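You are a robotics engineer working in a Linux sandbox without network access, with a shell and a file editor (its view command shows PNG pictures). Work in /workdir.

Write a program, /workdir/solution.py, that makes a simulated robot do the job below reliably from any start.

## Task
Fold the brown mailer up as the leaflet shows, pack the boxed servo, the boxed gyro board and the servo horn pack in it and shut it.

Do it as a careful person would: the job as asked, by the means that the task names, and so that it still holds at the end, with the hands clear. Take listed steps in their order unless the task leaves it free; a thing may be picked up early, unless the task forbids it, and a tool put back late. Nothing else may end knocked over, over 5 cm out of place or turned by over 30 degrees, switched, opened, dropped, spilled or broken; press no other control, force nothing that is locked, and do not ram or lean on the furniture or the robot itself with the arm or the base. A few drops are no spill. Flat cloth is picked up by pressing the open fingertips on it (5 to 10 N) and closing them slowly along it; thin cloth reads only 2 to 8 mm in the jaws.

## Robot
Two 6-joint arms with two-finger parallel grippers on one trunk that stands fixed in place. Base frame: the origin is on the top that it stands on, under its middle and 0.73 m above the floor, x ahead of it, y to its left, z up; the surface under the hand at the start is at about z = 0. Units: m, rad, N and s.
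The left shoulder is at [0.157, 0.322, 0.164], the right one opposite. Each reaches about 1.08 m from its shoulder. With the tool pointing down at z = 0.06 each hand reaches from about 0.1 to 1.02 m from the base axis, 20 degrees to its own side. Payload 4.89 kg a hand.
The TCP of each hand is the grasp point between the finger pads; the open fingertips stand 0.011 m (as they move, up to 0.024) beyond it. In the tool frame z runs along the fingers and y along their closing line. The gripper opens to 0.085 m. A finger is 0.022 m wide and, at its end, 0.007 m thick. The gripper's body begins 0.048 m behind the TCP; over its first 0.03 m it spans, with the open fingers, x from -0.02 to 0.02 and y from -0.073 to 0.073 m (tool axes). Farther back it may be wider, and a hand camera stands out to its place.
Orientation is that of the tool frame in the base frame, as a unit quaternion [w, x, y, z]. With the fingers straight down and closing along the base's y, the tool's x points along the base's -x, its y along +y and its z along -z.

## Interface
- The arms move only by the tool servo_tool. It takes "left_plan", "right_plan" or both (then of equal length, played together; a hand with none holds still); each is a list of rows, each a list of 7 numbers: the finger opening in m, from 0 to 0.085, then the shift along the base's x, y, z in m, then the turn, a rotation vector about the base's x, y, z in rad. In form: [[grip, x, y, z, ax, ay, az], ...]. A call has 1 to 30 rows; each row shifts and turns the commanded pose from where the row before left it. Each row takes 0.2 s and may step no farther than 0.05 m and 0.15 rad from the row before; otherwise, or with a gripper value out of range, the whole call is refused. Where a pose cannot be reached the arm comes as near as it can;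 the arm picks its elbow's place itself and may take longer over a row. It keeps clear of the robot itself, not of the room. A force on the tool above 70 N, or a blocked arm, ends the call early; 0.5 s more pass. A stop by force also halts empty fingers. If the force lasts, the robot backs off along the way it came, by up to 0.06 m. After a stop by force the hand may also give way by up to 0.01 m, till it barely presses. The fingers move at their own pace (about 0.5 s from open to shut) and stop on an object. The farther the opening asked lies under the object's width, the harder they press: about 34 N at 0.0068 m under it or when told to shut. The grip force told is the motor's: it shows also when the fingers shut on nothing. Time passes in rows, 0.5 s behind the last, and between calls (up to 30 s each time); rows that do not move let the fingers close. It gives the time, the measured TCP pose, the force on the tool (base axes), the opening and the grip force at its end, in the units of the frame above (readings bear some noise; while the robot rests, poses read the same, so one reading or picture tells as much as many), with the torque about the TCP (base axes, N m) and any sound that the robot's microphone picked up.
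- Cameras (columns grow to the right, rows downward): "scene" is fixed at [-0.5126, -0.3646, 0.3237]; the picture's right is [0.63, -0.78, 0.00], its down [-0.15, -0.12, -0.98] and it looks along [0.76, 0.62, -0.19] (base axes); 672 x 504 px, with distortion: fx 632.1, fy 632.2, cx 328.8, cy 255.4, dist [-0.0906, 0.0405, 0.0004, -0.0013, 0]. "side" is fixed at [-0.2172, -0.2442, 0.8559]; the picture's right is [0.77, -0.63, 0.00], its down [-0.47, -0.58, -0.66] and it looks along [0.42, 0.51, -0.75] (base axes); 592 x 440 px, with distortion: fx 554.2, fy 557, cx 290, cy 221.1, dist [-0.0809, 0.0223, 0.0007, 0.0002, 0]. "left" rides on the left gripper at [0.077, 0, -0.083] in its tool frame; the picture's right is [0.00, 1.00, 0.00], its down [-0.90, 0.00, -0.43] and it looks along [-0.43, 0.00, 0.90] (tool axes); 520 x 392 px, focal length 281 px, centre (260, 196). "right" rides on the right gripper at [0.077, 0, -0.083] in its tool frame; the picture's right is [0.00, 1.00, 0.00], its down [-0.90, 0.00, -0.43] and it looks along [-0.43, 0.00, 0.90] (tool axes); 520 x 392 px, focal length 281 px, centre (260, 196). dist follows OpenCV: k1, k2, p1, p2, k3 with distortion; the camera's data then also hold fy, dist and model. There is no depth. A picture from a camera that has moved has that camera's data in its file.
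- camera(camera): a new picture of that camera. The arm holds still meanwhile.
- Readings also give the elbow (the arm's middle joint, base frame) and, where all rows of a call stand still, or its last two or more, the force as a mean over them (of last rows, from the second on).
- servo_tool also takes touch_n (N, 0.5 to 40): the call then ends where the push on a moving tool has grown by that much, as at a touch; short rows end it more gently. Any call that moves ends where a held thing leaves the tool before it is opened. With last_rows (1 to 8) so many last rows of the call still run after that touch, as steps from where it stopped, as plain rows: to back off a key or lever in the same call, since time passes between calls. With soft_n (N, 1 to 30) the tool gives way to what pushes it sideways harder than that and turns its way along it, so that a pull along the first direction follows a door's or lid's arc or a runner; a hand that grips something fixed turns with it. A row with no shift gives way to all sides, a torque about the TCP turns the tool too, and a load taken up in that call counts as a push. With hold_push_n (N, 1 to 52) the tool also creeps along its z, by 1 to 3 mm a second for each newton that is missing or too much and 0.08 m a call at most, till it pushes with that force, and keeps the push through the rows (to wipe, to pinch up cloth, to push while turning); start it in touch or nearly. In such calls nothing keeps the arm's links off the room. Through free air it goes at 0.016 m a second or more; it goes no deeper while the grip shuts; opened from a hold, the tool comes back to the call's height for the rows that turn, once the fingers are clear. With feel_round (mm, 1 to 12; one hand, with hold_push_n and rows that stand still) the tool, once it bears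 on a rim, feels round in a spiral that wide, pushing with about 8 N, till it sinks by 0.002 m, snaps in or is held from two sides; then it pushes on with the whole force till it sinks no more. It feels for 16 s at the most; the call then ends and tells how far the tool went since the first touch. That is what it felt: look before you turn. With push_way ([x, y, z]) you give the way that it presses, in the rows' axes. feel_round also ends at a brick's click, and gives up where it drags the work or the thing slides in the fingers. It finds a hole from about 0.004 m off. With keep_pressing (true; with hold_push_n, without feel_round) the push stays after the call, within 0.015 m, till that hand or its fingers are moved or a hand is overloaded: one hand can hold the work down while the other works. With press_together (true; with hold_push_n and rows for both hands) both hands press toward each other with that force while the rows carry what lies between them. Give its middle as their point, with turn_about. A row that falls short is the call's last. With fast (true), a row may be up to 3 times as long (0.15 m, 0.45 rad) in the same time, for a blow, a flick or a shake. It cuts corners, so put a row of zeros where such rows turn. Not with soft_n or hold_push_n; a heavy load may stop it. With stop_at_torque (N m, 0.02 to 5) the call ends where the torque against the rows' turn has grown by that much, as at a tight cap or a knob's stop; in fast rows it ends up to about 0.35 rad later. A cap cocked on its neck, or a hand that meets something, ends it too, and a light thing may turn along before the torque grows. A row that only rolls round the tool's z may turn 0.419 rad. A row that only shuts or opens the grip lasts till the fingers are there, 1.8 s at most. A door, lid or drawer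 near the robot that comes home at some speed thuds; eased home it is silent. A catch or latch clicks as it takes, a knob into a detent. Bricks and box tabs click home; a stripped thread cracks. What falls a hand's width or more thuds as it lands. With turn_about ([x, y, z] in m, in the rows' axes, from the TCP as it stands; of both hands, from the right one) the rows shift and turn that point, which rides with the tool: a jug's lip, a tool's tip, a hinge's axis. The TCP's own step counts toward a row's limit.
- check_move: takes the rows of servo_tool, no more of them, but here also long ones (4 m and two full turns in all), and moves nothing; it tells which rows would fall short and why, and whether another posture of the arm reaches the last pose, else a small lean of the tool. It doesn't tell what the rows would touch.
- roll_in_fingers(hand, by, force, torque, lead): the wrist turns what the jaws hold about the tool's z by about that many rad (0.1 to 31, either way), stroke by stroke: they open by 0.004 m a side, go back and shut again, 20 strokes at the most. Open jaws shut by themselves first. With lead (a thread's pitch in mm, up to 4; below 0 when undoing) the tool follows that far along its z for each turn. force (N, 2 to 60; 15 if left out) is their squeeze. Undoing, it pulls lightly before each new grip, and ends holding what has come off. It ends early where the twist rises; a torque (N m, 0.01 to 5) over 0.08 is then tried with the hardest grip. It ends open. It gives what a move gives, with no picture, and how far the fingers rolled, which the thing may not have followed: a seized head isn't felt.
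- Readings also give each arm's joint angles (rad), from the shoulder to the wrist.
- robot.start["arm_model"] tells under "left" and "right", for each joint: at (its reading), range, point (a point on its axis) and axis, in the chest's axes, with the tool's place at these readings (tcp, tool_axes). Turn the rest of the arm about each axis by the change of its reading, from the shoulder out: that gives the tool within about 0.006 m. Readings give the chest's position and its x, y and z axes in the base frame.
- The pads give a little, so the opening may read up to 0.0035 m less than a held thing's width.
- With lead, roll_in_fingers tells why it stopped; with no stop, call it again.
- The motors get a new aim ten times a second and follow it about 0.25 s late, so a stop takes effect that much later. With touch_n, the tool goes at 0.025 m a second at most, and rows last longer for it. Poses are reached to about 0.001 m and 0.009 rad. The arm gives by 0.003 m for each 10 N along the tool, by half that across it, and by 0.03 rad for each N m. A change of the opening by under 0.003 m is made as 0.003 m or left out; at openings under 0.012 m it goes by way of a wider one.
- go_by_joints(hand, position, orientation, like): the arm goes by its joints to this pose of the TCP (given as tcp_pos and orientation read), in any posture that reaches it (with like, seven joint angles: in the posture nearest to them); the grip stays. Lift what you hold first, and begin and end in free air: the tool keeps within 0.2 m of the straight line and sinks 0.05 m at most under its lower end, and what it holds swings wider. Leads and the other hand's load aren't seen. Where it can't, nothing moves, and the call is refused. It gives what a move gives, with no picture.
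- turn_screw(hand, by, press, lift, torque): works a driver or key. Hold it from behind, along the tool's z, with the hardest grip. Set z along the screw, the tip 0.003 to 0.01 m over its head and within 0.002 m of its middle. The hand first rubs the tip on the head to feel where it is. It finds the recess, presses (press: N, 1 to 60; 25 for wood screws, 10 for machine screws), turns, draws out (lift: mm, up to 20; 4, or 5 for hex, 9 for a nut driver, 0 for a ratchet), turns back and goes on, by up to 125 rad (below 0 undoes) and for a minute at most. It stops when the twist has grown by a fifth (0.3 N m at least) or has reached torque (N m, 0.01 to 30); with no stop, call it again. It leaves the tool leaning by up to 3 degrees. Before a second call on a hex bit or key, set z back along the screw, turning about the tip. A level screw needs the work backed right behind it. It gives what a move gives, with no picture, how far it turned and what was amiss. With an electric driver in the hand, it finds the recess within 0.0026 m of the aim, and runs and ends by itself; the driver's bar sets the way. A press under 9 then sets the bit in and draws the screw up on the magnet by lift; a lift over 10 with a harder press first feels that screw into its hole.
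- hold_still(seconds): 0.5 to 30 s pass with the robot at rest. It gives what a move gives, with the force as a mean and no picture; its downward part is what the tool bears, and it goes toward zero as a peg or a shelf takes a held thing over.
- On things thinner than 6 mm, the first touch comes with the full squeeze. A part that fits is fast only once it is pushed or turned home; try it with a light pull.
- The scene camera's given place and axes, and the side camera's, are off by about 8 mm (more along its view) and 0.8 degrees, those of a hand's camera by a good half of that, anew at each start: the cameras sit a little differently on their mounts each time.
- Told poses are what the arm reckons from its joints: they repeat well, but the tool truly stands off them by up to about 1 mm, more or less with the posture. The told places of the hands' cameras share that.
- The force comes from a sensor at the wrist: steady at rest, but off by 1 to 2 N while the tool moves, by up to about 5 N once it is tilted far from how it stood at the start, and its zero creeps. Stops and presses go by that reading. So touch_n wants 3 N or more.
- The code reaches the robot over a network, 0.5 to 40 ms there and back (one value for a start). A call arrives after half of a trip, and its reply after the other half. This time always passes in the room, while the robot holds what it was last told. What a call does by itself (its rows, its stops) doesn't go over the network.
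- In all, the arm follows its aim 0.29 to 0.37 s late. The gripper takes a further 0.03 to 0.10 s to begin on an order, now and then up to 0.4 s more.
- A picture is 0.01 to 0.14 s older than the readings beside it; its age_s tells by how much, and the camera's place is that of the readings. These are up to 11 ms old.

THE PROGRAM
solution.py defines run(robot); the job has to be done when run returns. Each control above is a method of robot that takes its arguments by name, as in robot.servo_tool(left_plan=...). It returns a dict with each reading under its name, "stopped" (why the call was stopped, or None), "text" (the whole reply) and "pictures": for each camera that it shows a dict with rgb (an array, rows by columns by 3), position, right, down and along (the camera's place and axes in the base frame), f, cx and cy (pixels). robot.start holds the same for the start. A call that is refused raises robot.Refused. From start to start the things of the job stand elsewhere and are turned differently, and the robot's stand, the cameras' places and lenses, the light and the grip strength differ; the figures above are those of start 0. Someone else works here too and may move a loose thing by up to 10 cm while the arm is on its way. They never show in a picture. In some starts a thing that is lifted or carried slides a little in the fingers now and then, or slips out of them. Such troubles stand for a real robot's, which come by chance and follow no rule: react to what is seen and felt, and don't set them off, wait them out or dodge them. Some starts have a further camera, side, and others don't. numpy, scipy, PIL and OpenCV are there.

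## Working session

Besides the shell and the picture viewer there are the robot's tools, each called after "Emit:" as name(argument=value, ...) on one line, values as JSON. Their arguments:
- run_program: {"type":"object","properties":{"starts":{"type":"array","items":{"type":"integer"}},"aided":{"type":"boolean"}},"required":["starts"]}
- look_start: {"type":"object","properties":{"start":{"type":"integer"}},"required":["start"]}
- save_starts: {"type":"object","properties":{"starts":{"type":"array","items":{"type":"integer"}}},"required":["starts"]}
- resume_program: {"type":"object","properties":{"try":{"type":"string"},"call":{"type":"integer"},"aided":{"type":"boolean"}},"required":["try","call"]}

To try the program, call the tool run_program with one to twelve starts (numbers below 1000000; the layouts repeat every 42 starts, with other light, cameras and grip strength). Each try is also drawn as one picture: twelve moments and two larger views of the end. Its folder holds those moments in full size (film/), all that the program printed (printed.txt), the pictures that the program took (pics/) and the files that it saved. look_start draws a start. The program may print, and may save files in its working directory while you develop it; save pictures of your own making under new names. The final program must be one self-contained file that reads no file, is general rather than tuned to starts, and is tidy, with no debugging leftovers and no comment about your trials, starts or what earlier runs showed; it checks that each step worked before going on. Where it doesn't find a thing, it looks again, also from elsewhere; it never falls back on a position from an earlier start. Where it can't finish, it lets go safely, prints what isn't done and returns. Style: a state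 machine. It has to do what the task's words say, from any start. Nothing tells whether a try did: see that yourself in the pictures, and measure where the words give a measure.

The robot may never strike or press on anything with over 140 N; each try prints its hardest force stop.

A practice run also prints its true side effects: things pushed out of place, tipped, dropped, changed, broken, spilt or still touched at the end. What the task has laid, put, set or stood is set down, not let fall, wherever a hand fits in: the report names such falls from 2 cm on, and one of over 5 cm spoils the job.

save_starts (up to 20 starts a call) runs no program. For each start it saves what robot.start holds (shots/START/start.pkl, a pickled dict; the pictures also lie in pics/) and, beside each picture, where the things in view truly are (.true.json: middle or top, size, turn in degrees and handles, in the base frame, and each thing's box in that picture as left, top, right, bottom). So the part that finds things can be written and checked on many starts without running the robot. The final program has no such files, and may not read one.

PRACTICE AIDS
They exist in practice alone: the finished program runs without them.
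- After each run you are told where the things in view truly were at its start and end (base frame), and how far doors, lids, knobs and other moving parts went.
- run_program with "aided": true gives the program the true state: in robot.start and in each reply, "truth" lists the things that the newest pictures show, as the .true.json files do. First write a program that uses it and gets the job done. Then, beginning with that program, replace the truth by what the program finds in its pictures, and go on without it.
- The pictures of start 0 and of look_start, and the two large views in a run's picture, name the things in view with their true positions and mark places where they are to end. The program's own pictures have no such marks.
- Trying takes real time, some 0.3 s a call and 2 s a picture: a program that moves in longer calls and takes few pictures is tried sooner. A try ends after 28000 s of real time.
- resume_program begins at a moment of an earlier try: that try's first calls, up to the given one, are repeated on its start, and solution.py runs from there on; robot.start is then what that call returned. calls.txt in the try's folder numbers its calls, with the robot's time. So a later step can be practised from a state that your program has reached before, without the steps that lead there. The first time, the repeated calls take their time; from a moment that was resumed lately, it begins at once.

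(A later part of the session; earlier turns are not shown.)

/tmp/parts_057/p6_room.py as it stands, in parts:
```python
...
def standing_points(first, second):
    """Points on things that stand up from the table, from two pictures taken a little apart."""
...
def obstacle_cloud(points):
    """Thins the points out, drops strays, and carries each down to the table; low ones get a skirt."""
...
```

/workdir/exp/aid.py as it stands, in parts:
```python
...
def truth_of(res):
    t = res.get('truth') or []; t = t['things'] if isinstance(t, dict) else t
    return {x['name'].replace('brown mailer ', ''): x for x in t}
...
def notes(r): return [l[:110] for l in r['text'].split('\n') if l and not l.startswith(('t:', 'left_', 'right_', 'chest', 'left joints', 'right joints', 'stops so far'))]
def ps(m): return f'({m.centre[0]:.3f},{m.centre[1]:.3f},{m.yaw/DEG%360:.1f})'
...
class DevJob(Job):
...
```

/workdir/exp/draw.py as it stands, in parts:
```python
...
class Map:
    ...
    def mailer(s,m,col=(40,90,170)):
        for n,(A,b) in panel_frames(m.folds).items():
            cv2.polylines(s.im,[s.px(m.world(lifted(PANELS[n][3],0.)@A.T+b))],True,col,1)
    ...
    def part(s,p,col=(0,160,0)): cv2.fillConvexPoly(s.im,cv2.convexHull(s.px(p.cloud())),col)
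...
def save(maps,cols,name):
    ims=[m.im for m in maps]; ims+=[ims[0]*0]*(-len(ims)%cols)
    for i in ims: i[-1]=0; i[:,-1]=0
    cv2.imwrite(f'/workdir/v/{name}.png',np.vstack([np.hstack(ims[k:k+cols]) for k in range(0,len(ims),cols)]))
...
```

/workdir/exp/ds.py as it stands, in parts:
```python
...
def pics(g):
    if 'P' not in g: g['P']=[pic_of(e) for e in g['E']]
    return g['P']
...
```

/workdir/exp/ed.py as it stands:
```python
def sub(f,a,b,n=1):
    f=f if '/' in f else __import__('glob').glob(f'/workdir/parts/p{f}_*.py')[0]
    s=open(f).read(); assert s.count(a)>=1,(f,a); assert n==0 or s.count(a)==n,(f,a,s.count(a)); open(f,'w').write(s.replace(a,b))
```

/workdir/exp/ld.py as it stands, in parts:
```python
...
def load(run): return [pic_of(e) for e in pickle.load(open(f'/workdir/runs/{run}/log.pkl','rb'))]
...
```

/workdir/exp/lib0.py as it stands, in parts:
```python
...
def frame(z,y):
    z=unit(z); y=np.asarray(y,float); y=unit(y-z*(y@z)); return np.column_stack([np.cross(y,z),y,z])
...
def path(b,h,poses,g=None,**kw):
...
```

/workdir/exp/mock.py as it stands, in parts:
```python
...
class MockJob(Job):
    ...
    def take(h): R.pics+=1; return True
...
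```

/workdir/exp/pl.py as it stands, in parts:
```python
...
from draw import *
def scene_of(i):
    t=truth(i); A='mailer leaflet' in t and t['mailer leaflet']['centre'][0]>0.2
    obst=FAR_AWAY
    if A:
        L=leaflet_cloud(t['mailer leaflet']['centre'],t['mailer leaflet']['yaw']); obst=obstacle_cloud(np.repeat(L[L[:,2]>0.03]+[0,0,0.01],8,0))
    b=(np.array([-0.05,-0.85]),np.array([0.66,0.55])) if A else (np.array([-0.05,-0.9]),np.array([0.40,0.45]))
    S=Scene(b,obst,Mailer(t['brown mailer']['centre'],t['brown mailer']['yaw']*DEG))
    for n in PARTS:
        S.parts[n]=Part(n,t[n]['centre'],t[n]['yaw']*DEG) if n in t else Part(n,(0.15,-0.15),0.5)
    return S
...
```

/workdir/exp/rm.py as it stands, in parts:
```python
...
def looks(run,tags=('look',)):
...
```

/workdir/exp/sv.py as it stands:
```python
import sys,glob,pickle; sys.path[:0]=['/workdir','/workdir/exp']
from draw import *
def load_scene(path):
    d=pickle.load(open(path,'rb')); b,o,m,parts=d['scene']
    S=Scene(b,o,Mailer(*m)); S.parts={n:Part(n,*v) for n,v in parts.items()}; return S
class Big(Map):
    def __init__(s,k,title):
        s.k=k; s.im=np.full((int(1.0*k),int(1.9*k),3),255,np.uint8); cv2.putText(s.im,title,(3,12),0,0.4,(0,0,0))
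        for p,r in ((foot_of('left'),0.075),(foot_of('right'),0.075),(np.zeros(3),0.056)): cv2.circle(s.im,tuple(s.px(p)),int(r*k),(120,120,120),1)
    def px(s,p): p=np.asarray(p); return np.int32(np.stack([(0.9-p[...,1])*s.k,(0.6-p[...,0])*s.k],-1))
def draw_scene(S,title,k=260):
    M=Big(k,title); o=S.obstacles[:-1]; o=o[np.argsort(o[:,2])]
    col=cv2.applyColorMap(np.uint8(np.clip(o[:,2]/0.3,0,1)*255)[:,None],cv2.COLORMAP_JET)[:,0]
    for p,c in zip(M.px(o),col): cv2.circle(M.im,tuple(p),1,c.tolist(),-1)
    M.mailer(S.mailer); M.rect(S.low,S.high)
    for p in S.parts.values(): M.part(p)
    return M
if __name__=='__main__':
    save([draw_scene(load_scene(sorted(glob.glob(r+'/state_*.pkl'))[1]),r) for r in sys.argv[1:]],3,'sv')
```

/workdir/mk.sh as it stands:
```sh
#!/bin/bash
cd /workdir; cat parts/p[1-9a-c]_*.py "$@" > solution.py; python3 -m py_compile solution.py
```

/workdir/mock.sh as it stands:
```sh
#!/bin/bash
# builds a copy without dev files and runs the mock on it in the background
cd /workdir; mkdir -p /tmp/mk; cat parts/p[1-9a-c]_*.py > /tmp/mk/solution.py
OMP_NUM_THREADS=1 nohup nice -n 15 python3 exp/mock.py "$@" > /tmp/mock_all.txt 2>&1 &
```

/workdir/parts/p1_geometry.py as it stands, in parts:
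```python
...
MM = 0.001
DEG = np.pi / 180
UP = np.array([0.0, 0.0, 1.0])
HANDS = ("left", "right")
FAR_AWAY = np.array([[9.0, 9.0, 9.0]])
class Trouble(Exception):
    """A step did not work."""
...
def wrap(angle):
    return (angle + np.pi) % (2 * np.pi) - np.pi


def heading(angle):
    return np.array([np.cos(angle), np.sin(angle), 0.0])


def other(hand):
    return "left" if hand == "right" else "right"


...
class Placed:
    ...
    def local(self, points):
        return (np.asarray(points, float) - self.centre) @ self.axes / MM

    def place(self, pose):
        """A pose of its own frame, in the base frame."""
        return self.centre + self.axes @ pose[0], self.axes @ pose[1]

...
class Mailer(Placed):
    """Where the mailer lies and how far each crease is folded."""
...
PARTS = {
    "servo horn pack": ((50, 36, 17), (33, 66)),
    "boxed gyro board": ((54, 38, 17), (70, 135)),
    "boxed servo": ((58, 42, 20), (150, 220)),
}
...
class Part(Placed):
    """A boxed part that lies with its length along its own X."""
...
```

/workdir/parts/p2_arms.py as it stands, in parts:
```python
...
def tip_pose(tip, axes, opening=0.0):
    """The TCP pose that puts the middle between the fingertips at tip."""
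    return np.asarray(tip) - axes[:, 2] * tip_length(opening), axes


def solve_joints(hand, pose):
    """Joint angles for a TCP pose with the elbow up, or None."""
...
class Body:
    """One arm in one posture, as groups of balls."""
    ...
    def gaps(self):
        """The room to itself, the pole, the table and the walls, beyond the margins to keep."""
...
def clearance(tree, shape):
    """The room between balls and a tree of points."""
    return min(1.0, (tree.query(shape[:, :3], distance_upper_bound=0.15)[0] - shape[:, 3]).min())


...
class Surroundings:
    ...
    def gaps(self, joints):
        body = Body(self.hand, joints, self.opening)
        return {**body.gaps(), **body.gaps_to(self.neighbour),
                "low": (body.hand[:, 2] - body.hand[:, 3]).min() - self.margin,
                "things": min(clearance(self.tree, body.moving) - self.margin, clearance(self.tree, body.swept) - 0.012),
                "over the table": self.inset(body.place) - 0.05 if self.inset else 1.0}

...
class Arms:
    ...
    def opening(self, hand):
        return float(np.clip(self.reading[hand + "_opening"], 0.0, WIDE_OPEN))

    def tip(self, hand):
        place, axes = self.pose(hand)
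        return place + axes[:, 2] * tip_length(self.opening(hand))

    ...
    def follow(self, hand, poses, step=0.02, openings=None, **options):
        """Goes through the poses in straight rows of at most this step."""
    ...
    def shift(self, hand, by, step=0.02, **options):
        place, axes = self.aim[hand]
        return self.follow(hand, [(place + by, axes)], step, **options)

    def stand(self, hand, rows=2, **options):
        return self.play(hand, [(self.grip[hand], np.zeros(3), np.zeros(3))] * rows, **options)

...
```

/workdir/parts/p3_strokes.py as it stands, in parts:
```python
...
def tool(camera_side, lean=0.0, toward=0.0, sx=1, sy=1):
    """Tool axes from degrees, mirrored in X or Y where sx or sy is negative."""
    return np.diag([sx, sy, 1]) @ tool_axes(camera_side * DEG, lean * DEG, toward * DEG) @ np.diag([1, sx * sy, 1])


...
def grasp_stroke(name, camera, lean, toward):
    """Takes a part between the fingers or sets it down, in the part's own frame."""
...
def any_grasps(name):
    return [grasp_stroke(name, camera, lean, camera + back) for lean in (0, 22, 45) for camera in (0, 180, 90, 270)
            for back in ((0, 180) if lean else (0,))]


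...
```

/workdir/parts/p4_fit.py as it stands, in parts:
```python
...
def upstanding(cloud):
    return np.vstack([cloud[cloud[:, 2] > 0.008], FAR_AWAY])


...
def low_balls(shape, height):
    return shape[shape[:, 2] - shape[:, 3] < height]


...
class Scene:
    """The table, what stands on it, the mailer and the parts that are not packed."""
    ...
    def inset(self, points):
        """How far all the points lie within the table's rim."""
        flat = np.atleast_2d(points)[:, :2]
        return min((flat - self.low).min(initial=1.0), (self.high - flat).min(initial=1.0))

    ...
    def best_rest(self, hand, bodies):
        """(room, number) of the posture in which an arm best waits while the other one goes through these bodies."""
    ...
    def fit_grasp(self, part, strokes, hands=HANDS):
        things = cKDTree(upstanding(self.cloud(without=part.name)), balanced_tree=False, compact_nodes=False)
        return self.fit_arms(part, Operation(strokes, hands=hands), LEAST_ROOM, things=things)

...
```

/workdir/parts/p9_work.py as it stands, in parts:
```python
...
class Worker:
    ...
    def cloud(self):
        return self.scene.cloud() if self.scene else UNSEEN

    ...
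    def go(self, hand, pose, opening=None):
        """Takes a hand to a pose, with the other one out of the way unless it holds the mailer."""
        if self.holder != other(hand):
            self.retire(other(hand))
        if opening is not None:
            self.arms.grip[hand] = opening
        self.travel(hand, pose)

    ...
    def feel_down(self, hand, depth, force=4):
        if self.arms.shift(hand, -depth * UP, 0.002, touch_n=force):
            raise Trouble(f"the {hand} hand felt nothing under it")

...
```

View /workdir/v/sv.png

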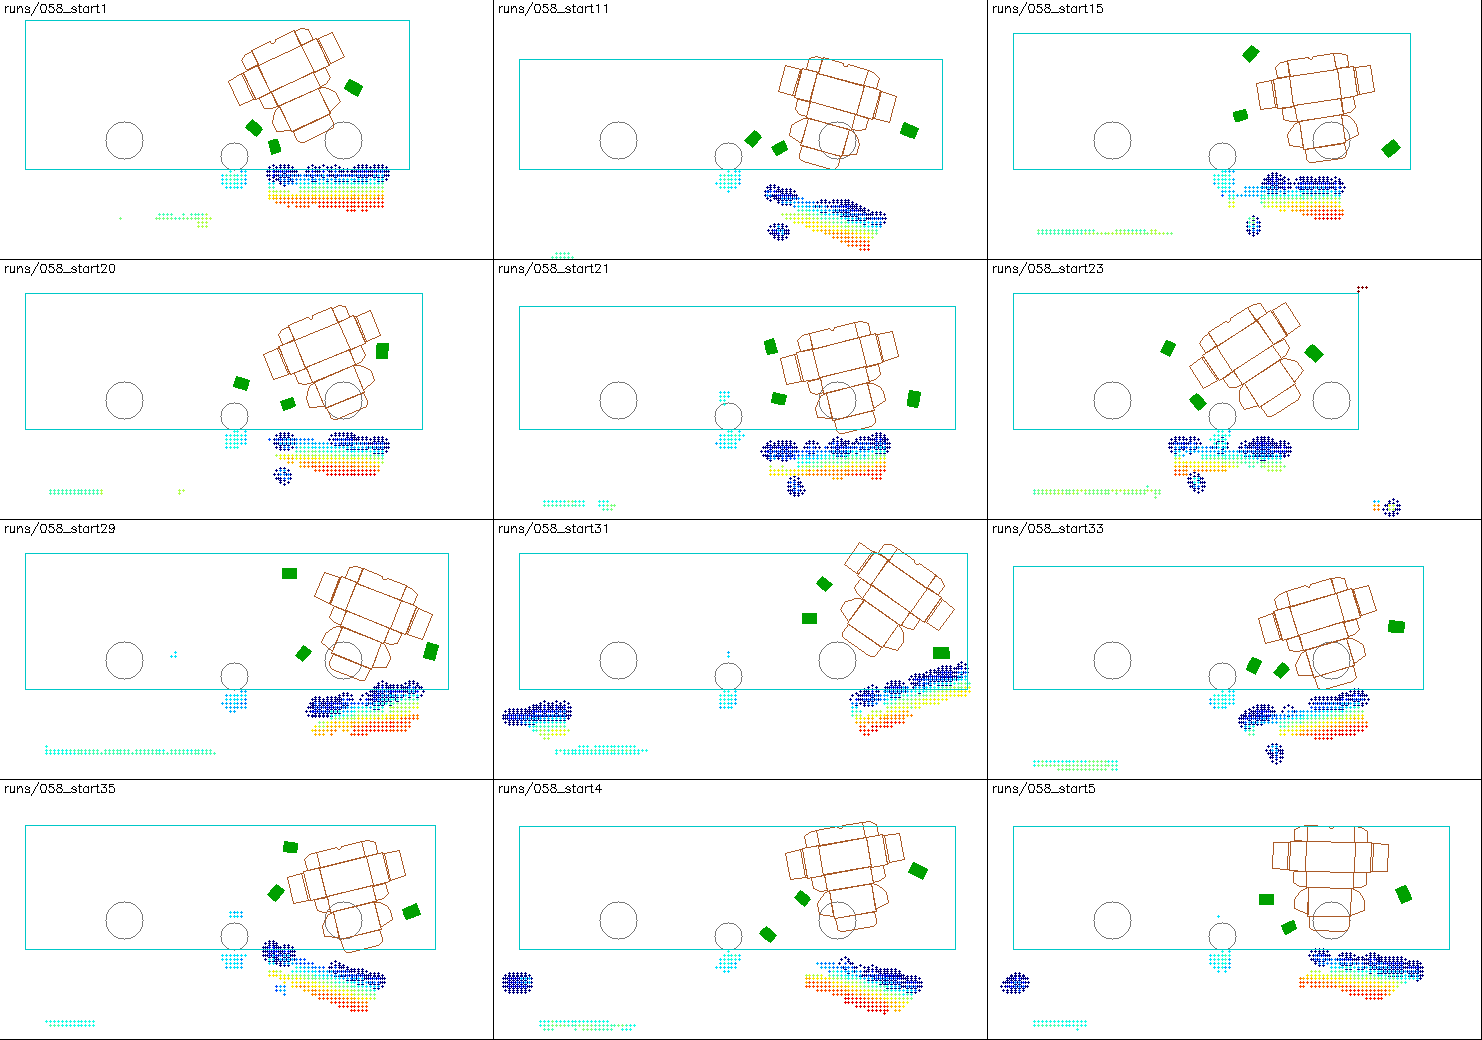

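```bash
cd /workdir && cat > exp/sv2.py <<'EOF'
import sys,glob,pickle; sys.path[:0]=['/workdir','/workdir/exp']
from sv import *
from rm import *
import inspect; print(inspect.getsource(looks)[:1500])
EOF
cat exp/rm.py | head -30
```

```text
"""Replays logged looks."""
import sys,os; sys.path[:0]=['/workdir','/workdir/exp']
from ds import *
def looks(run,tags=('look',)):
    d=glob.glob(f'/workdir/runs/{run}')[0]; states=sorted(int(f[-8:-4]) for f in glob.glob(d+'/state_*.pkl')); out=[]; f={}
    for path in sorted(glob.glob(d+'/log_*.pkl')):
        G=[]
        for e in pickle.load(open(path,'rb')):
            if G and e['tag']==G[-1]['tag'] and e['tag'] in('look','survey'): G[-1]['E'].append(e)
            else: G.append(dict(tag=e['tag'],state=e['state'],E=[e],n=e['n'],run=run))
        for g in G:
            t={}
            for e in g['E']: t.update(e['truth'])
            g['seen']=true_mailer(t)[1]; f=f|g['seen']; p=true_pose(t,f); g['true']=p and Mailer(*p,f); g['things']=t
            g['st']=f"{d}/state_{max(s for s in states if s<g['n']):04d}.pkl"
            b=g['E'][0]['belief']; g['belief']=b and Mailer(*b)
            if g['tag'] in tags: out.append(g)
    return out
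def mounts_of(g): return Mounts(*pickle.load(open(g['st'],'rb'))['mounts'])
def doubtful_of(g):
    n,*a=g['state']; f=g['belief'].folds
    return {'recover':lambda:loose_folds(f),'raise_front':lambda:['front'],'raise_back':lambda:['back'],'press_back':lambda:['back','left back ear','right back ear'],
      'fold_ear':lambda:['back',f'{a[0]} {a[1]} ear'],'lift_side':lambda:[a[0]+' outer']+[x for x in loose_folds(f) if x=='back'],'right_back':lambda:['back'],
      'roll_side':lambda:[a[0]+' outer','back'],'fold_wing':lambda:[a[0]+' wing'],'bend_flap':lambda:['flap'],'shut_lid':lambda:['lid']}.get(n,lambda:[])()
def diffs(m,g,tol=5): return ' '.join(f'{abbr(k)}={v:.0f}({m.folds[k]:.0f})' for k,v in sorted(g['seen'].items()) if abs(v-m.folds[k])>tol)
if __name__=='__main__':
    G=looks(sys.argv[1]); ims=[]
    for n in map(int,sys.argv[2:]):
        g=min(G,key=lambda g:abs(g['n']-n)); P=pics(g); mo=mounts_of(g); mo.fix(P)
        F=fit_mailer(P,g['true'] or g['belief'],mo); print(g['n'],g['state'],'from truth',f'{F.agreement:.2f}/{F.count}',g['true'] and err(F.mailer,g['true']).round(1),diffs(F.mailer,g),round(support(P,F.mailer)))
```

```bash
cd /workdir && sed -n 1,40p exp/ds.py | cut -c1-220; cat > exp/sv2.py <<'EOF'
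import sys,glob,pickle; sys.path[:0]=['/workdir','/workdir/exp']
from rm import *
for r in ('058_start29','058_start21','058_start35','058_start23'):
    g=looks(r,('survey',))[0]; P=pics(g)
    for k in range(0,len(P),2):
        s=standing_points(P[k],P[k+1]); m=(s[:,0]>0.03)
        if m.sum()>7:
            c,n=np.unique(np.round(s[m]/0.03),axis=0,return_counts=True); print(r,k,P[k].hand,m.sum(),[(np.round(a*0.03,2).tolist(),int(b)) for a,b in zip(c,n) if b>12][:8])
EOF
python3 exp/sv2.py
```

```text
"""Groups of logged pictures with the truth."""
import sys; sys.path[:0]=['/workdir','/workdir/exp']
from lg import *
def true_pose(t,f):
    pose,_=true_mailer(t)
    if pose is None: return None
    pts=[(np.zeros(3),t['brown mailer']['centre'])] if 'brown mailer' in t else []
    fr=panel_frames(f)
    for k,v in t.items():
        n=short(k)
        if n in ('front','back','left outer','right outer'): pts.append((np.array([*PANELS[n][1],0]),v['pivot']))
        elif n in ('left top','right top','left inner','right inner','lid','flap') and all(abs(f.get(a,0))<1 for a in lineage(n)): pts.append((np.array([*PANELS[n][1],0]),v['pivot']))
    def res(x): P=Placed(x[:2],x[2]); return np.concatenate([(P.world(a)-b)[:2]/0.0003 for a,b in pts]+[[wrap(x[2]-pose[1])/(0.3*DEG)]])
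    x=least_squares(res,[*pose[0][:2],pose[1]],x_scale=0.01).x
    return x[:2],x[2]
def groups(run):
    G=[]; f={}
    for e in entries(run):
        if G and (e['tag']=='extra' or (e['tag'] in('survey','look','calib') and G[-1]['tag']==e['tag'] and G[-1]['state']==e['state'] and e['n']-G[-1]['E'][-1]['n']<5)): G[-1]['E'].append(e)
        else: G.append(dict(tag=e['tag'],state=e['state'],E=[e],n=e['n']))
    greys=[e['greys'] for g in G for e in g['E'] if e['greys']][0]
    for g in G:
        t={}
        for e in g['E']: t.update(e['truth']); e['greys']=e['greys'] or greys; e['mounts']={h:np.zeros(6) for h in HANDS}
        seen=true_mailer(t)[1]; f=f|seen; p=true_pose(t,f); g['true']=p and Mailer(*p,f); g['seen']=seen; g['things']=t
    for k in range(len(G)-2,-1,-1):   # folds unseen in a look: take them from the next glance
        g=G[k]
        if g['true'] and g['tag']=='look' and G[k+1]['tag']=='glance':
            g['true'].folds.update({n:v for n,v in G[k+1]['seen'].items() if n not in g['seen']})
    return [g for g in G if g['true']]
def pics(g):
    if 'P' not in g: g['P']=[pic_of(e) for e in g['E']]
    return g['P']
def err(m,t): d=t.local(m.centre); return np.array([d[0],d[1],wrap(m.yaw-t.yaw)/DEG])
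def draw(p,m,scale=2):
    im=cv2.resize(p.rgb,None,fx=scale,fy=scale,interpolation=cv2.INTER_CUBIC)
    for e,c in zip(Model(m).edges(p),((0,255,0),(255,0,255))):
        for x in e.pixels: cv2.circle(im,tuple(np.int32(((x+0.5)*scale-0.5)*16)),14,c,-1,cv2.LINE_AA,4)
    return im
RUNS=['053_start0','053_start6','053_start23','047_start0','047_start23']
058_start29 0 right 76 [([0.09, 0.0, 0.06], 18), ([0.09, -0.0, 0.09], 32)]
058_start29 4 right 273 [([0.06, 0.21, 0.09], 20), ([0.06, 0.24, 0.09], 16), ([0.09, 0.21, 0.09], 131), ([0.09, 0.24, 0.09], 48), ([0.12, 0.21, 0.09], 13), ([0.42, -0.3, 0.18], 21)]
058_start29 6 right 21 [([0.48, 0.12, 0.3], 21)]
058_start29 8 left 57 [([0.09, -0.0, 0.09], 40)]
058_start21 0 right 402 [([0.06, -0.0, 0.09], 14), ([0.06, 0.0, 0.12], 21), ([0.06, 0.03, 0.09], 26), ([0.06, 0.03, 0.12], 106), ([0.09, -0.0, 0.09], 110), ([0.09, 0.03, 0.09], 67), ([0.09, 0.03, 0.12], 38)]
058_start21 2 right 42 [([0.27, -0.9, 0.27], 21)]
058_start21 4 right 39 [([0.27, -0.15, 0.03], 16), ([0.42, -0.15, 0.3], 13)]
058_start21 8 left 129 [([0.09, 0.0, 0.09], 23), ([0.09, 0.03, 0.09], 88)]
058_start21 10 left 59 []
058_start21 12 left 88 []
058_start21 14 left 51 []
058_start35 0 right 205 [([0.06, 0.0, 0.09], 26), ([0.09, -0.03, 0.09], 113), ([0.09, 0.0, 0.06], 15), ([0.09, -0.0, 0.09], 47)]
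058_start35 2 right 191 [([0.09, -0.69, 0.03], 61), ([0.09, -0.66, 0.03], 17), ([0.12, -0.69, 0.03], 21), ([0.12, -0.66, 0.03], 39), ([0.12, -0.48, 0.03], 15)]
058_start35 4 right 35 []
058_start35 6 right 19 [([0.51, 0.12, 0.3], 18)]
058_start35 8 left 101 [([0.09, -0.0, 0.09], 17), ([0.09, 0.03, 0.09], 70)]
058_start35 14 left 14 []
058_start23 0 right 195 [([0.06, -0.36, 0.24], 70), ([0.09, -0.39, 0.24], 27), ([0.09, -0.36, 0.24], 18), ([0.09, 0.0, 0.09], 55)]
058_start23 2 right 509 [([0.12, -0.48, 0.03], 18), ([0.27, -0.57, 0.3], 30), ([0.36, -0.39, 0.3], 46), ([0.48, -0.54, 0.3], 33), ([0.48, -0.51, 0.3], 57), ([0.51, -0.54, 0.3], 300)]
058_start23 4 right 48 [([0.42, -0.12, 0.3], 17)]
058_start23 6 right 113 [([0.63, 0.06, 0.3], 47), ([0.69, 0.03, 0.3], 48)]
058_start23 8 left 39 [([0.09, 0.03, 0.12], 18)]
058_start23 10 left 35 [([0.42, 0.42, 0.3], 30)]
058_start23 12 left 262 [([0.27, 0.06, 0.03], 25), ([0.27, 0.09, 0.06], 113), ([0.3, 0.09, 0.06], 17), ([0.54, 0.36, 0.3], 36)]
058_start23 14 left 145 [([0.27, -0.36, 0.03], 45), ([0.27, -0.33, 0.03], 37), ([0.42, 0.12, 0.3], 21)]
```

```bash
cd /workdir && cat > exp/sv2.py <<'EOF'
import sys,glob,pickle; sys.path[:0]=['/workdir','/workdir/exp']
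from rm import *
from sv import *
from multiprocessing import Pool
def raw(r):
    f=f'/tmp/raw_{r}.pkl'
    if not os.path.exists(f):
        g=looks(r,('survey',))[0]; P=pics(g); pickle.dump(np.vstack([standing_points(P[k],P[k+1]) for k in range(0,len(P)-1,2)]),open(f,'wb'))
    return pickle.load(open(f,'rb'))
def scene(r):
    S=load_scene(sorted(glob.glob(f'/workdir/runs/{r}/state_*.pkl'))[1]); s=raw(r)
    known=cKDTree(np.vstack([S.mailer.cloud()]+[p.cloud() for p in S.parts.values()])[:,:2]); s=s[(s[:,2]>0.07)|(known.query(s[:,:2])[0]>0.015)]
    T=Scene((S.low,S.high),obstacle_cloud(s),S.mailer); T.parts=S.parts; return T
def one(r): return draw_scene(scene(r),r,200)
if __name__=='__main__':
    R=[os.path.basename(r) for r in sorted(glob.glob('runs/058_start*'))]+['057_start12','057_start17','057_start26','057_start38']
    save(Pool(2).map(one,R),4,'sv')
EOF
python3 - <<'EOF'
import sys; sys.path.insert(0,'/workdir/exp')
from ed import sub
sub('6','''    cells = cells[counts >= 8] * 0.015
    if len(cells):
        cells = cells[cKDTree(cells).query_ball_point(cells, 0.04, return_length=True) >= 8]
''','''    cells = cells[counts >= 8] * 0.015
    if len(cells):
        tree = cKDTree(cells)
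        cells = cells[np.logical_and(*(tree.query_ball_point(cells, reach, return_length=True) >= least for reach, least in ((0.04, 8), (0.1, 36))))]
''')
EOF
./mk.sh; OMP_NUM_THREADS=1 python3 exp/sv2.py
```

```text
(no output)
```

View /workdir/v/sv.png

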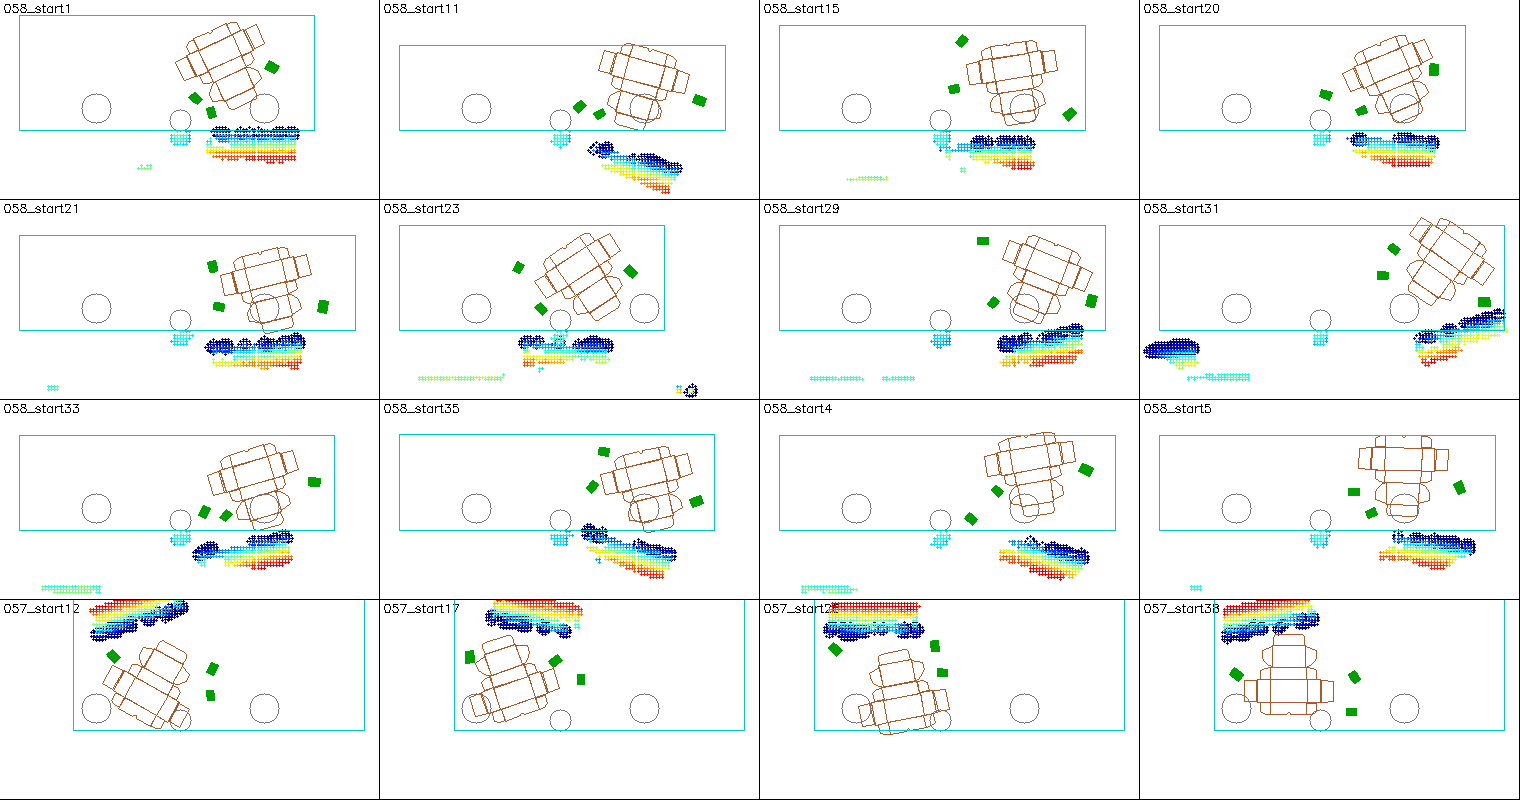

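```bash
cd /workdir && mkdir -p exp/scenes && cat > /tmp/e2.py <<'EOF'
import sys; sys.path[:0]=['/workdir','/workdir/exp']
from sv2 import *
for r in [os.path.basename(r) for r in sorted(glob.glob('runs/058_start*'))]+['057_start12','057_start17','057_start26','057_start38']:
    S=scene(r); pickle.dump(dict(scene=((S.low,S.high),S.obstacles,(S.mailer.centre,S.mailer.yaw,S.mailer.folds),{n:(p.centre,p.yaw) for n,p in S.parts.items()})),open(f'exp/scenes/{r.split("start")[1]}.pkl','wb'))
from ed import sub
sub('/workdir/exp/pl.py','''def scene_of(i):
''','''def scene_of(i):
    import os,pickle
    if os.path.exists(f'/workdir/exp/scenes/{i}.pkl'):
        b,o,m,parts=pickle.load(open(f'/workdir/exp/scenes/{i}.pkl','rb'))['scene']
        S=Scene(b,o,Mailer(*m)); S.parts={n:Part(n,*v) for n,v in parts.items()}; return S
''')
EOF
python3 /tmp/e2.py && cat > exp/pg.py <<'EOF'
import sys; sys.path[:0]=['/workdir','/workdir/exp']
from pl import *
for i in [int(a) for a in sys.argv[1:]] or range(42):
    S=scene_of(i); o=[]
    for n,p in S.parts.items():
        g=S.fit_grasp(p,any_grasps(n))
        if not g: o.append((n,np.round(p.centre[:2],3).tolist(),round(p.yaw/DEG)))
    if o: print(i,o)
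EOF
OMP_NUM_THREADS=1 python3 exp/pg.py; ./mock.sh 1 4 5 11 15 20 21 23 29 31 33 35
```

```text
3 [('boxed gyro board', [0.004, -0.085], -3)]
4 [('boxed gyro board', [0.006, -0.155], 49)]
5 [('servo horn pack', [0.035, -0.258], 115)]
```

```bash
cd /workdir && cat > exp/pg2.py <<'EOF'
import sys; sys.path[:0]=['/workdir','/workdir/exp']
from pl import *
def why(S,part,hand,stroke):
    things=cKDTree(upstanding(S.cloud(without=part.name))); G={}
    for pose,op,f in stroke.samples:
        q=solve_joints(hand,part.place(pose))
        if q is None: return {'ik':-1}
        b=Body(hand,q,op); g={**b.gaps(),'th_upper':clearance(things,b.upper[5:])-0.012,'th_links':clearance(things,b.links)-0.012,'th_hand':clearance(things,b.hand)-0.012,'inset':S.inset(low_balls(b.hand,0.008)),'rest':S.best_rest(other(hand),[b])[0]}
        for k,v in g.items(): G[k]=min(G.get(k,9),v)
    return G
if __name__=='__main__':
  for i,n in ((3,'boxed gyro board'),(4,'boxed gyro board'),(5,'servo horn pack')):
    S=scene_of(i); p=S.parts[n]; R=[]
    for h in HANDS:
      for lean in (0,12,22,33,45,55,65):
        for cam in (0,90,180,270):
          for back in ((0,180) if lean else (0,)):
            G=why(S,p,h,grasp_stroke(n,cam,lean,cam+back)); R.append((min(G.values()),h,lean,cam,back,{k:round(v*1000) for k,v in G.items() if v<0.005}))
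    print(i); R.sort(key=lambda r:-r[0])
    for r in R[:7]: print('  ',r[1:])
EOF
OMP_NUM_THREADS=1 python3 exp/pg2.py; cat /tmp/mock_all.txt
```

```text
3
   ('left', 33, 90, 180, {})
   ('right', 12, 270, 0, {'joints': 2})
   ('left', 22, 90, 180, {'pole': -3})
   ('left', 22, 270, 0, {'joints': -10})
   ('right', 0, 270, 0, {'pole': -13})
   ('left', 65, 0, 0, {'pole': -16})
   ('left', 65, 180, 180, {'pole': -16})
4
   ('left', 12, 0, 180, {})
   ('left', 12, 180, 0, {})
   ('left', 33, 0, 0, {'pole': 2})
   ('left', 33, 180, 180, {'pole': 2})
   ('left', 22, 0, 0, {'pole': -3})
   ('left', 22, 180, 180, {'pole': -3})
   ('right', 33, 0, 0, {'joints': -3, 'pole': 2, 'th_upper': -3})
5
   ('left', 22, 0, 0, {'pole': -1})
   ('left', 22, 180, 180, {'pole': -1, 'rest': -10})
   ('left', 12, 0, 0, {'rest': -15})
   ('right', 65, 90, 180, {'itself': -23, 'th_hand': -19})
   ('right', 55, 90, 180, {'itself': -24, 'th_hand': 0})
   ('right', 45, 0, 0, {'pole': -1, 'th_upper': -24})
   ('right', 45, 180, 180, {'pole': -1, 'th_upper': -24})
```

```bash
cd /workdir && python3 - <<'EOF'
import sys; sys.path.insert(0,'/workdir/exp')
from ed import sub
sub('3','''def grasp_stroke(name, camera, lean, toward):
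    """Takes a part between the fingers or sets it down, in the part's own frame."""
    span = PARTS[name][0][1 if camera % 180 == 0 else 0] * MM
''','''def grasp_stroke(name, camera, lean, toward):
    """Takes a part between the fingers or sets it down, in the part's own frame."""
    span = PARTS[name][0][1 - round(camera / 90) % 2] * MM
''')
sub('3','''def any_grasps(name):
    return [grasp_stroke(name, camera, lean, camera + back) for lean in (0, 22, 45) for camera in (0, 180, 90, 270)
            for back in ((0, 180) if lean else (0,))]
''','''@lru_cache(maxsize=None)
def any_grasps(name, askew=0):
    return [grasp_stroke(name, camera + askew, lean, camera + askew + back) for lean in (0, 12, 22, 33, 45)
            for camera in (0, 180, 90, 270) for back in ((0, 180) if lean else (0,))]
''')
EOF
./mk.sh; cat > exp/pg.py <<'EOF'
import sys; sys.path[:0]=['/workdir','/workdir/exp']
from pl import *
for i in [int(a) for a in sys.argv[1:]] or range(42):
    S=scene_of(i); o=[]
    for n,p in S.parts.items():
        G=[S.fit_grasp(p,any_grasps(n,a)) for a in (0,)]
        if not G[0] or G[0].room<0.008:
            G+=[S.fit_grasp(p,any_grasps(n,a)) for a in (-14,14)]
            o.append((n,np.round(p.centre[:2],3).tolist(),round(p.yaw/DEG),[g and (g.hand[0],round(g.room*1000),g.stroke.notes['lean']) for g in G]))
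    if o: print(i,o)
EOF
OMP_NUM_THREADS=1 python3 exp/pg.py; cat /tmp/mock_all.txt
```

```text
5 [('servo horn pack', [0.035, -0.258], 115, [None, None, ('l', 9, 22)])]
33 [('boxed gyro board', [0.04, -0.123], 154, [('r', 4, 0), ('l', 14, 22), ('r', 12, 33)])]
```

```bash
cd /workdir && cat > /tmp/drag.py <<'EOF'

def run(robot):
    job = DevJob(robot); A = job.arms
    t = truth_of(robot.start); job.scene = Scene((np.array([-0.05,-0.8]), np.array([0.66,0.55])), FAR_AWAY, Mailer(t['brown mailer']['centre'], t['brown mailer']['yaw']*DEG))
    def where(n):
        job.eyes.take(hand); x = job.t[n]; return Part(n, x['centre'], x['yaw']*DEG), x
    hand = 'right'; n = min(PARTS, key=lambda n: t[n]['centre'][1] if n in t else 9); p = Part(n, t[n]['centre'], t[n]['yaw']*DEG); print(n, ps(p))
    for force, lean, way in ((4, 0, 270), (8, 0, 0), (5, 30, 180), (5, 30, 270), (10, 45, 0)):
        axes = tool(180, lean, 180); top = p.centre + PARTS[n][0][2]*MM*UP
        job.go(hand, tip_pose(top + 0.06*UP, axes), 0.0); A.follow(hand, [tip_pose(top + 0.014*UP, axes)]); job.feel_down(hand, 0.02, 3)
        A.stand(hand, 4, hold_push_n=force, push_way=[0,0,-1]); t0 = A.tip(hand)
        A.shift(hand, 0.05*heading(way*DEG), 0.005, hold_push_n=force, push_way=[0,0,-1]); print(A.force(hand), np.round(A.tip(hand)-t0, 4), A.reading['stopped'])
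        A.shift(hand, 0.1*UP); q, x = where(n); print(force, lean, way, 'moved', np.round(q.centre-p.centre, 4), round(wrap(q.yaw-p.yaw)/DEG), x.get('tilt')); p = q
EOF
./mk.sh exp/aid.py /tmp/drag.py; cat /tmp/mock_all.txt
```

```text
(no output)
```

Emit:
run_program(starts=[0], aided=true)

```text
start 0: the program ran to its end; ended at 66 s after 36 calls; force stops 1, the hardest at 70 N; side effects: none; picture: runs/059_start0/film.png
truly, at the start (base frame, m): brown mailer middle [0.103, 0.221, 0.002], turned -86.0 degrees; boxed servo middle [0.214, 0.443, 0.01], turned -48.0 degrees; brown mailer inside top [0.107, 0.222, 0.003], turned -86.0 degrees; boxed gyro board middle [0.368, -0.091, 0.009], turned -116.0 degrees; servo horn pack middle [0.261, 0.004, 0.009], turned 141.0 degrees; mailer leaflet middle [0.506, 0.22, 0.133], turned -92.0 degrees; brown mailer right lid wing middle [0.285, 0.129, 0.002], turned to 0.0 degrees (shut 90.0, open 0.0); brown mailer tuck flap middle [0.36, 0.24, 0.002], turned to -0.0 degrees (shut 90.0, open 0.0); brown mailer lid middle [0.277, 0.234, 0.002], turned to -0.0 degrees (shut 90.0, open 0.0); brown mailer right back ear middle [0.198, 0.113, 0.002], turned to 0.0 degrees (shut 90.0, open 0.0); door lever middle [0.772, 0.762, 0.291], turned to -0.0 degrees (shut 0.0, open 40.0); brown mailer back wall middle [0.191, 0.228, 0.002], turned to -0.0 degrees (shut 90.0, open 0.0); light switch rocker middle [0.733, 0.35, 0.463], turned to 7.0 degrees (shut -7.0, open 7.0); brown mailer left lid wing middle [0.27, 0.339, 0.002], turned to 0.0 degrees (shut 90.0, open 0.0); brown mailer right wall top middle [0.115, 0.062, 0.002], turned to 0.0 degrees (shut 90.0, open 0.0); brown mailer right inner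 wall middle [0.117, 0.028, 0.002], turned to 0.0 degrees (shut 90.0, open 0.0)
truly, at the end (base frame, m): brown mailer middle [0.103, 0.221, 0.002], turned -86.0 degrees; boxed servo middle [0.214, 0.443, 0.01], turned -48.0 degrees; brown mailer inside top [0.107, 0.222, 0.003], turned -86.0 degrees; boxed gyro board middle [0.39, -0.155, 0.009], turned -118.0 degrees; servo horn pack middle [0.261, 0.004, 0.009], turned 141.0 degrees; brown mailer right lid wing middle [0.285, 0.129, 0.002], turned to 0.0 degrees (shut 90.0, open 0.0); brown mailer right inner wall middle [0.117, 0.028, 0.002], turned to 0.0 degrees (shut 90.0, open 0.0); brown mailer right back ear middle [0.198, 0.113, 0.002], turned to 0.0 degrees (shut 90.0, open 0.0); brown mailer right wall top middle [0.115, 0.062, 0.002], turned to 0.0 degrees (shut 90.0, open 0.0); light switch rocker middle [0.733, 0.35, 0.463], turned to 7.0 degrees (shut -7.0, open 7.0); brown mailer right outer wall middle [0.112, 0.097, 0.002], turned to -0.0 degrees (shut 90.0, open 0.0); mailer leaflet middle [0.506, 0.22, 0.133], turned -92.0 degrees; brown mailer tuck flap middle [0.36, 0.24, 0.002], turned to -0.0 degrees (shut 90.0, open 0.0); brown mailer lid middle [0.277, 0.234, 0.002], turned to -0.0 degrees (shut 90.0, open 0.0); brown mailer back wall middle [0.191, 0.228, 0.002], turned to -0.0 degrees (shut 90.0, open 0.0)
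truly, parts that move: brown mailer right lid wing turns from 90 (shut) to 0 (open) degrees: 0 at the start, 0 to 0 on the way, 0 at the end; brown mailer tuck flap turns from 90 (shut) to 0 (open) degrees: -0 at the start, -0 to -0 on the way, -0 at the end; brown mailer lid turns from 90 (shut) to 0 (open) degrees: -0 at the start, -0 to -0 on the way, -0 at the end; brown mailer right back ear turns from 90 (shut) to 0 (open) degrees: 0 at the start, 0 to 0 on the way, 0 at the end; door lever turns from 0 (shut) to 40 (open) degrees: -0 at the start, -0 to -0 on the way, -0 at the end; brown mailer back wall turns from 90 (shut) to 0 (open) degrees: -0 at the start, -0 to -0 on the way, -0 at the end; light switch rocker turns from -7 (shut) to 7 (open) degrees: 7 at the start, 7 to 7 on the way, 7 at the end; brown mailer left lid wing turns from 90 (shut) to 0 (open) degrees: 0 at the start, 0 to 0 on the way, 0 at the end
boxed gyro board (0.368,-0.091,244.0)
[-0.4  1.7  3.8] [ 0.    -0.049  0.   ] None
4 0 270 moved [ 0.002 -0.026  0.   ] 0 0
    #13 PRESS  at 70 N
    #13 t=27.2 ['stopped in row 4 (right hand): the force on the tool passed its limit at 70 N (the readings are from after the']
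[ 0.1 -0.1  1.3] [0.0069 0.0001 0.0002] stopped in row 4 (right hand): the force on the tool passed its limit at 70 N (the readings are from after the stop); the commanded pose is now the measured one
8 0 0 moved [0.004 0.    0.   ] 0 0
[2.5 2.5 4.3] [-0.0505  0.001   0.    ] None
5 30 180 moved [-0.034  0.     0.   ] -1 0
[1.8 2.  5. ] [-0.0001 -0.0481  0.0001] None
5 30 270 moved [ 0.002 -0.039  0.   ] 0 0
[-1.2 -0.7  8.2] [ 0.0487 -0.0003 -0.0001] None
10 45 0 moved [0.048 0.001 0.   ] -1 0
```

```bash
cd /workdir && ./mk.sh; tail -22 runs/057_start26/printed.txt | cut -c1-200; cat /tmp/mock_all.txt; ps aux | grep mock | head
```

```text
    fit l0 hold 0 room 11 #426
    #444 t=1416.1 ['heard: click, click']
    look 0.95/512 (0.240,-0.039,255.0) err 0.2,0.5,0.1  back=89(90)
== #457 t=1445 cpu=292 17:23:01 pack servo horn pack
    fit r0 hold None room 14 #459
    look 0.92/627 (0.240,-0.039,255.0) err 0.3,1.4,0.1  back=89(90)
== #482 t=1518 cpu=297 17:23:54 pack boxed gyro board
    fit r0 hold None room 11 #482
    #489 t=1541.0 ['heard: thud', 'stopped in row 30 (right hand): the held thing left the tool; the commanded pose is now the measured one']
  the boxed gyro board has slipped out
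== #489 t=1541 cpu=298 17:24:09 recover
    look 0.94/692 (0.240,-0.039,255.0) err 0.7,0.9,0.1  back=89(90)
== #496 t=1558 cpu=304 17:24:26 pack boxed gyro board
  the boxed gyro board cannot be moved
== #496 t=1558 cpu=304 17:24:26 recover
    look 0.92/660 (0.240,-0.039,255.0) err 0.4,2.1,-0.1  back=89(90)
== #504 t=1583 cpu=309 17:24:44 pack boxed gyro board
  the boxed gyro board cannot be moved
== #504 t=1583 cpu=309 17:24:44 recover
    look 0.97/657 (0.240,-0.039,255.0) err 0.7,1.5,-0.1  back=89(90)
== #512 t=1607 cpu=313 17:25:02 The mailer is not finished: dev stop: troubles. Packed so far: servo horn pack.
calls 513 t 1614.1 cpu 313
agent    10411  0.0  0.0   4320  2680 ?        S    18:22   0:00 grep mock
```

```bash
cd /workdir && cat > /tmp/t1.py <<'EOF'
import sys; sys.path[:0]=['/workdir','/workdir/exp']
from sv import *
from pg2 import why
S=load_scene('runs/057_start26/state_0504.pkl'); n='boxed gyro board'; p=S.parts[n]
print(S.mailer.local(p.centre), (p.yaw-S.mailer.yaw)/DEG%180, S.mailer.local(p.cloud()).min(0), S.mailer.local(p.cloud()).max(0))
R=[]
for h in HANDS:
  for a in (0,-14,14):
    for k,st in enumerate(any_grasps(n,a)):
        G=why(S,p,h,st); R.append((min(G.values()),h,a,k,st.notes['lean'],{k:round(v*1000) for k,v in G.items() if v<0.005}))
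R.sort(key=lambda r:-r[0])
for r in R[:7]: print('  ',r[1:])
EOF
OMP_NUM_THREADS=1 python3 /tmp/t1.py; tail -c 1500 runs/057_start26/calls.txt
```

```text
[-104.84082616   35.91604619    0.        ] 105.1482899728731 [-130.23621767    4.88917793    0.        ] [-79.44543466  66.94291446  17.        ]
   ('right', -14, 32, 45, {'joints': 5, 'th_hand': -5})
   ('left', -14, 32, 45, {'th_hand': -5})
   ('left', 0, 22, 33, {'th_hand': -6})
   ('left', -14, 14, 22, {'th_hand': -7})
   ('left', 0, 14, 22, {'th_hand': -8})
   ('left', -14, 22, 33, {'th_hand': -11})
   ('left', 14, 22, 33, {'th_hand': -12})
 servo_tool
449 1424.7 s servo_tool
450 1426.0 s servo_tool
451 1433.0 s servo_tool
452 1433.0 s camera
453 1436.1 s servo_tool
454 1436.1 s camera
455 1443.2 s servo_tool
456 1445.3 s servo_tool
457 1445.3 s camera
458 1449.5 s servo_tool
459 1451.0 s servo_tool
460 1455.2 s servo_tool
461 1462.7 s servo_tool
462 1466.6 s servo_tool
463 1466.6 s camera
464 1468.6 s servo_tool
465 1470.3 s servo_tool
466 1472.2 s servo_tool
467 1480.2 s servo_tool
468 1485.3 s servo_tool
469 1485.3 s camera
470 1487.5 s servo_tool
471 1489.8 s servo_tool
472 1491.3 s servo_tool
473 1492.4 s servo_tool
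474 1493.9 s servo_tool
475 1499.6 s servo_tool
476 1505.0 s servo_tool
477 1505.0 s camera
478 1510.5 s servo_tool
479 1513.8 s servo_tool
480 1513.9 s camera
481 1518.3 s servo_tool
482 1518.4 s camera
483 1522.8 s servo_tool
484 1528.2 s servo_tool
485 1528.2 s camera
486 1530.3 s servo_tool
487 1532.2 s servo_tool
488 1534.1 s servo_tool
489 1541.0 s servo_tool
490 1544.6 s servo_tool
491 1544.6 s camera
492 1550.5 s servo_tool
493 1553.8 s servo_tool
494 1553.9 s camera
495 1558.4 s servo_tool
496 1558.4 s camera
497 1568.2 s servo_tool
498 1568.2 s camera
499 1573.2 s servo_tool
500 1575.7 s servo_tool
501 1575.7 s camera
502 1578.7 s servo_tool
503 1582.7 s servo_tool
504 1582.7 s camera
505 1590.2 s servo_tool
506 1593.4 s servo_tool
507 1593.4 s camera
508 1598.0 s servo_tool
509 1598.0 s camera
510 1603.0 s servo_tool
511 1607.0 s servo_tool
512 1607.0 s camera
513 1614.1 s servo_tool
```

```bash
sleep 420; cat /tmp/mock_all.txt
```

```text
1 cpu 184 sim 881 calls 319 pics 42 push 0 park 3 carry 6 | The mailer is packed and shut. {}
4 cpu 115 sim 43 calls 16 pics 1 push 4 park 1 carry 0 | The mailer is not finished: the step 'place_blank' does not work. Packed so far: nothing. {'the boxed gyro board cannot be moved': 3}
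5 cpu 86 sim 11 calls 4 pics 0 push 4 park 0 carry 0 | The mailer is not finished: the step 'place_blank' does not work. Packed so far: nothing. {'the servo horn pack cannot be moved': 3}
11 cpu 221 sim 1023 calls 357 pics 45 push 3 park 3 carry 7 | The mailer is packed and shut. {}
15 cpu 251 sim 921 calls 334 pics 44 push 2 park 2 carry 5 | The mailer is packed and shut. {'there is no free way for the right hand': 1}
20 cpu 240 sim 986 calls 351 pics 45 push 1 park 5 carry 5 | The mailer is packed and shut. {}
```

```bash
cd /workdir && python3 - <<'EOF'
import sys; sys.path.insert(0,'/workdir/exp')
from ed import sub
sub('3','''def any_grasps(name, askew=0):
    return [grasp_stroke(name, camera + askew, lean, camera + askew + back) for lean in (0, 12, 22, 33, 45)
            for camera in (0, 180, 90, 270) for back in ((0, 180) if lean else (0,))]
''','''def any_grasps(name):
    return [grasp_stroke(name, camera + askew, lean, camera + askew + back) for askew in (0, 14, -14) for lean in (0, 12, 22, 33, 45)
            for camera in (0, 180, 90, 270) for back in ((0, 180) if lean else (0,))]
''')
sub('9','''abs(self.arms.opening(hand) - span) > 0.005:
            raise Trouble(f"the {name} is not in the fingers")''','''not -0.005 < self.arms.opening(hand) - span < 0.009:
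            self.lose(name, part)
            raise Trouble(f"the {name} is not in the fingers")''')
sub('9','''            self.dropped[name] = Part(name, self.arms.tip(hand), 0.0)
            raise Trouble(f"the {name} has slipped out")
''','''            self.lose(name, Part(name, self.arms.tip(hand), 0.0))
            raise Trouble(f"the {name} has slipped out")
''')
sub('9','''    def check_load(self):
''','''    def lose(self, name, near):
        """Notes that a part has to be looked for, and where first."""
        self.scene.parts.pop(name, None)
        self.lost[name] = near

    def check_load(self):
''')
sub('9','self.dropped','self.lost',0)
EOF
cat /tmp/mock_15.txt | head -70; cat /tmp/mock_all.txt
```

```text
search
place_blank
place_blank
raise_front
  [l1 14 (0.30,-0.30,155)]
raise_back
  carried (0.28,-0.36,195) 9s
  [r3 14 (0.28,-0.36,195)]
raise_back
  carried (0.32,-0.36,210) 2s
  [r1 14 (0.32,-0.36,210)]
press_back
  [r4 7 (0.32,-0.36,210)]
fold_ear left back
  there is no free way for the right hand
recover
fold_ear left back
  carried (0.36,-0.24,240) 37s
  [l3 9 (0.36,-0.24,240)]
fold_ear left front
  [l0 9 (0.36,-0.24,240)]
fold_ear right back
  carried (0.40,-0.36,270) 17s
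  [r3 10 (0.40,-0.36,270)]
fold_ear right front
  [r3 10 (0.40,-0.36,270)]
lift_side left
  [l0 14 (0.40,-0.36,270)]
right_back left
  [l0 14 (0.40,-0.36,270)]
roll_side left
  [l0 13 (0.40,-0.36,270)]
lift_side right
  parked board (0.28,-0.64,0) 0s
  [r0 7 (0.40,-0.36,270)]
roll_side right
  [r0 7 (0.40,-0.36,270)]
pack servo horn pack
  [l0 14 (0.40,-0.36,270)]
pack boxed gyro board
  [r0 12 (0.40,-0.36,270)]
pack boxed servo
  parked servo (0.16,-0.64,130) 1s
pack boxed servo
  [r0 12 (0.40,-0.36,270)]
fold_wing left
  [l0 14 (0.40,-0.36,270)]
fold_wing right
  [r0 6 (0.40,-0.36,270)]
bend_flap
  carried (0.36,-0.20,255) 17s
  [l3 7 (0.36,-0.20,255)]
shut_lid
  [r0 14 (0.36,-0.20,255)]
The mailer is packed and shut.
1 cpu 184 sim 881 calls 319 pics 42 push 0 park 3 carry 6 | The mailer is packed and shut. {}
4 cpu 115 sim 43 calls 16 pics 1 push 4 park 1 carry 0 | The mailer is not finished: the step 'place_blank' does not work. Packed so far: nothing. {'the boxed gyro board cannot be moved': 3}
5 cpu 86 sim 11 calls 4 pics 0 push 4 park 0 carry 0 | The mailer is not finished: the step 'place_blank' does not work. Packed so far: nothing. {'the servo horn pack cannot be moved': 3}
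11 cpu 221 sim 1023 calls 357 pics 45 push 3 park 3 carry 7 | The mailer is packed and shut. {}
15 cpu 251 sim 921 calls 334 pics 44 push 2 park 2 carry 5 | The mailer is packed and shut. {'there is no free way for the right hand': 1}
20 cpu 240 sim 986 calls 351 pics 45 push 1 park 5 carry 5 | The mailer is packed and shut. {}
```

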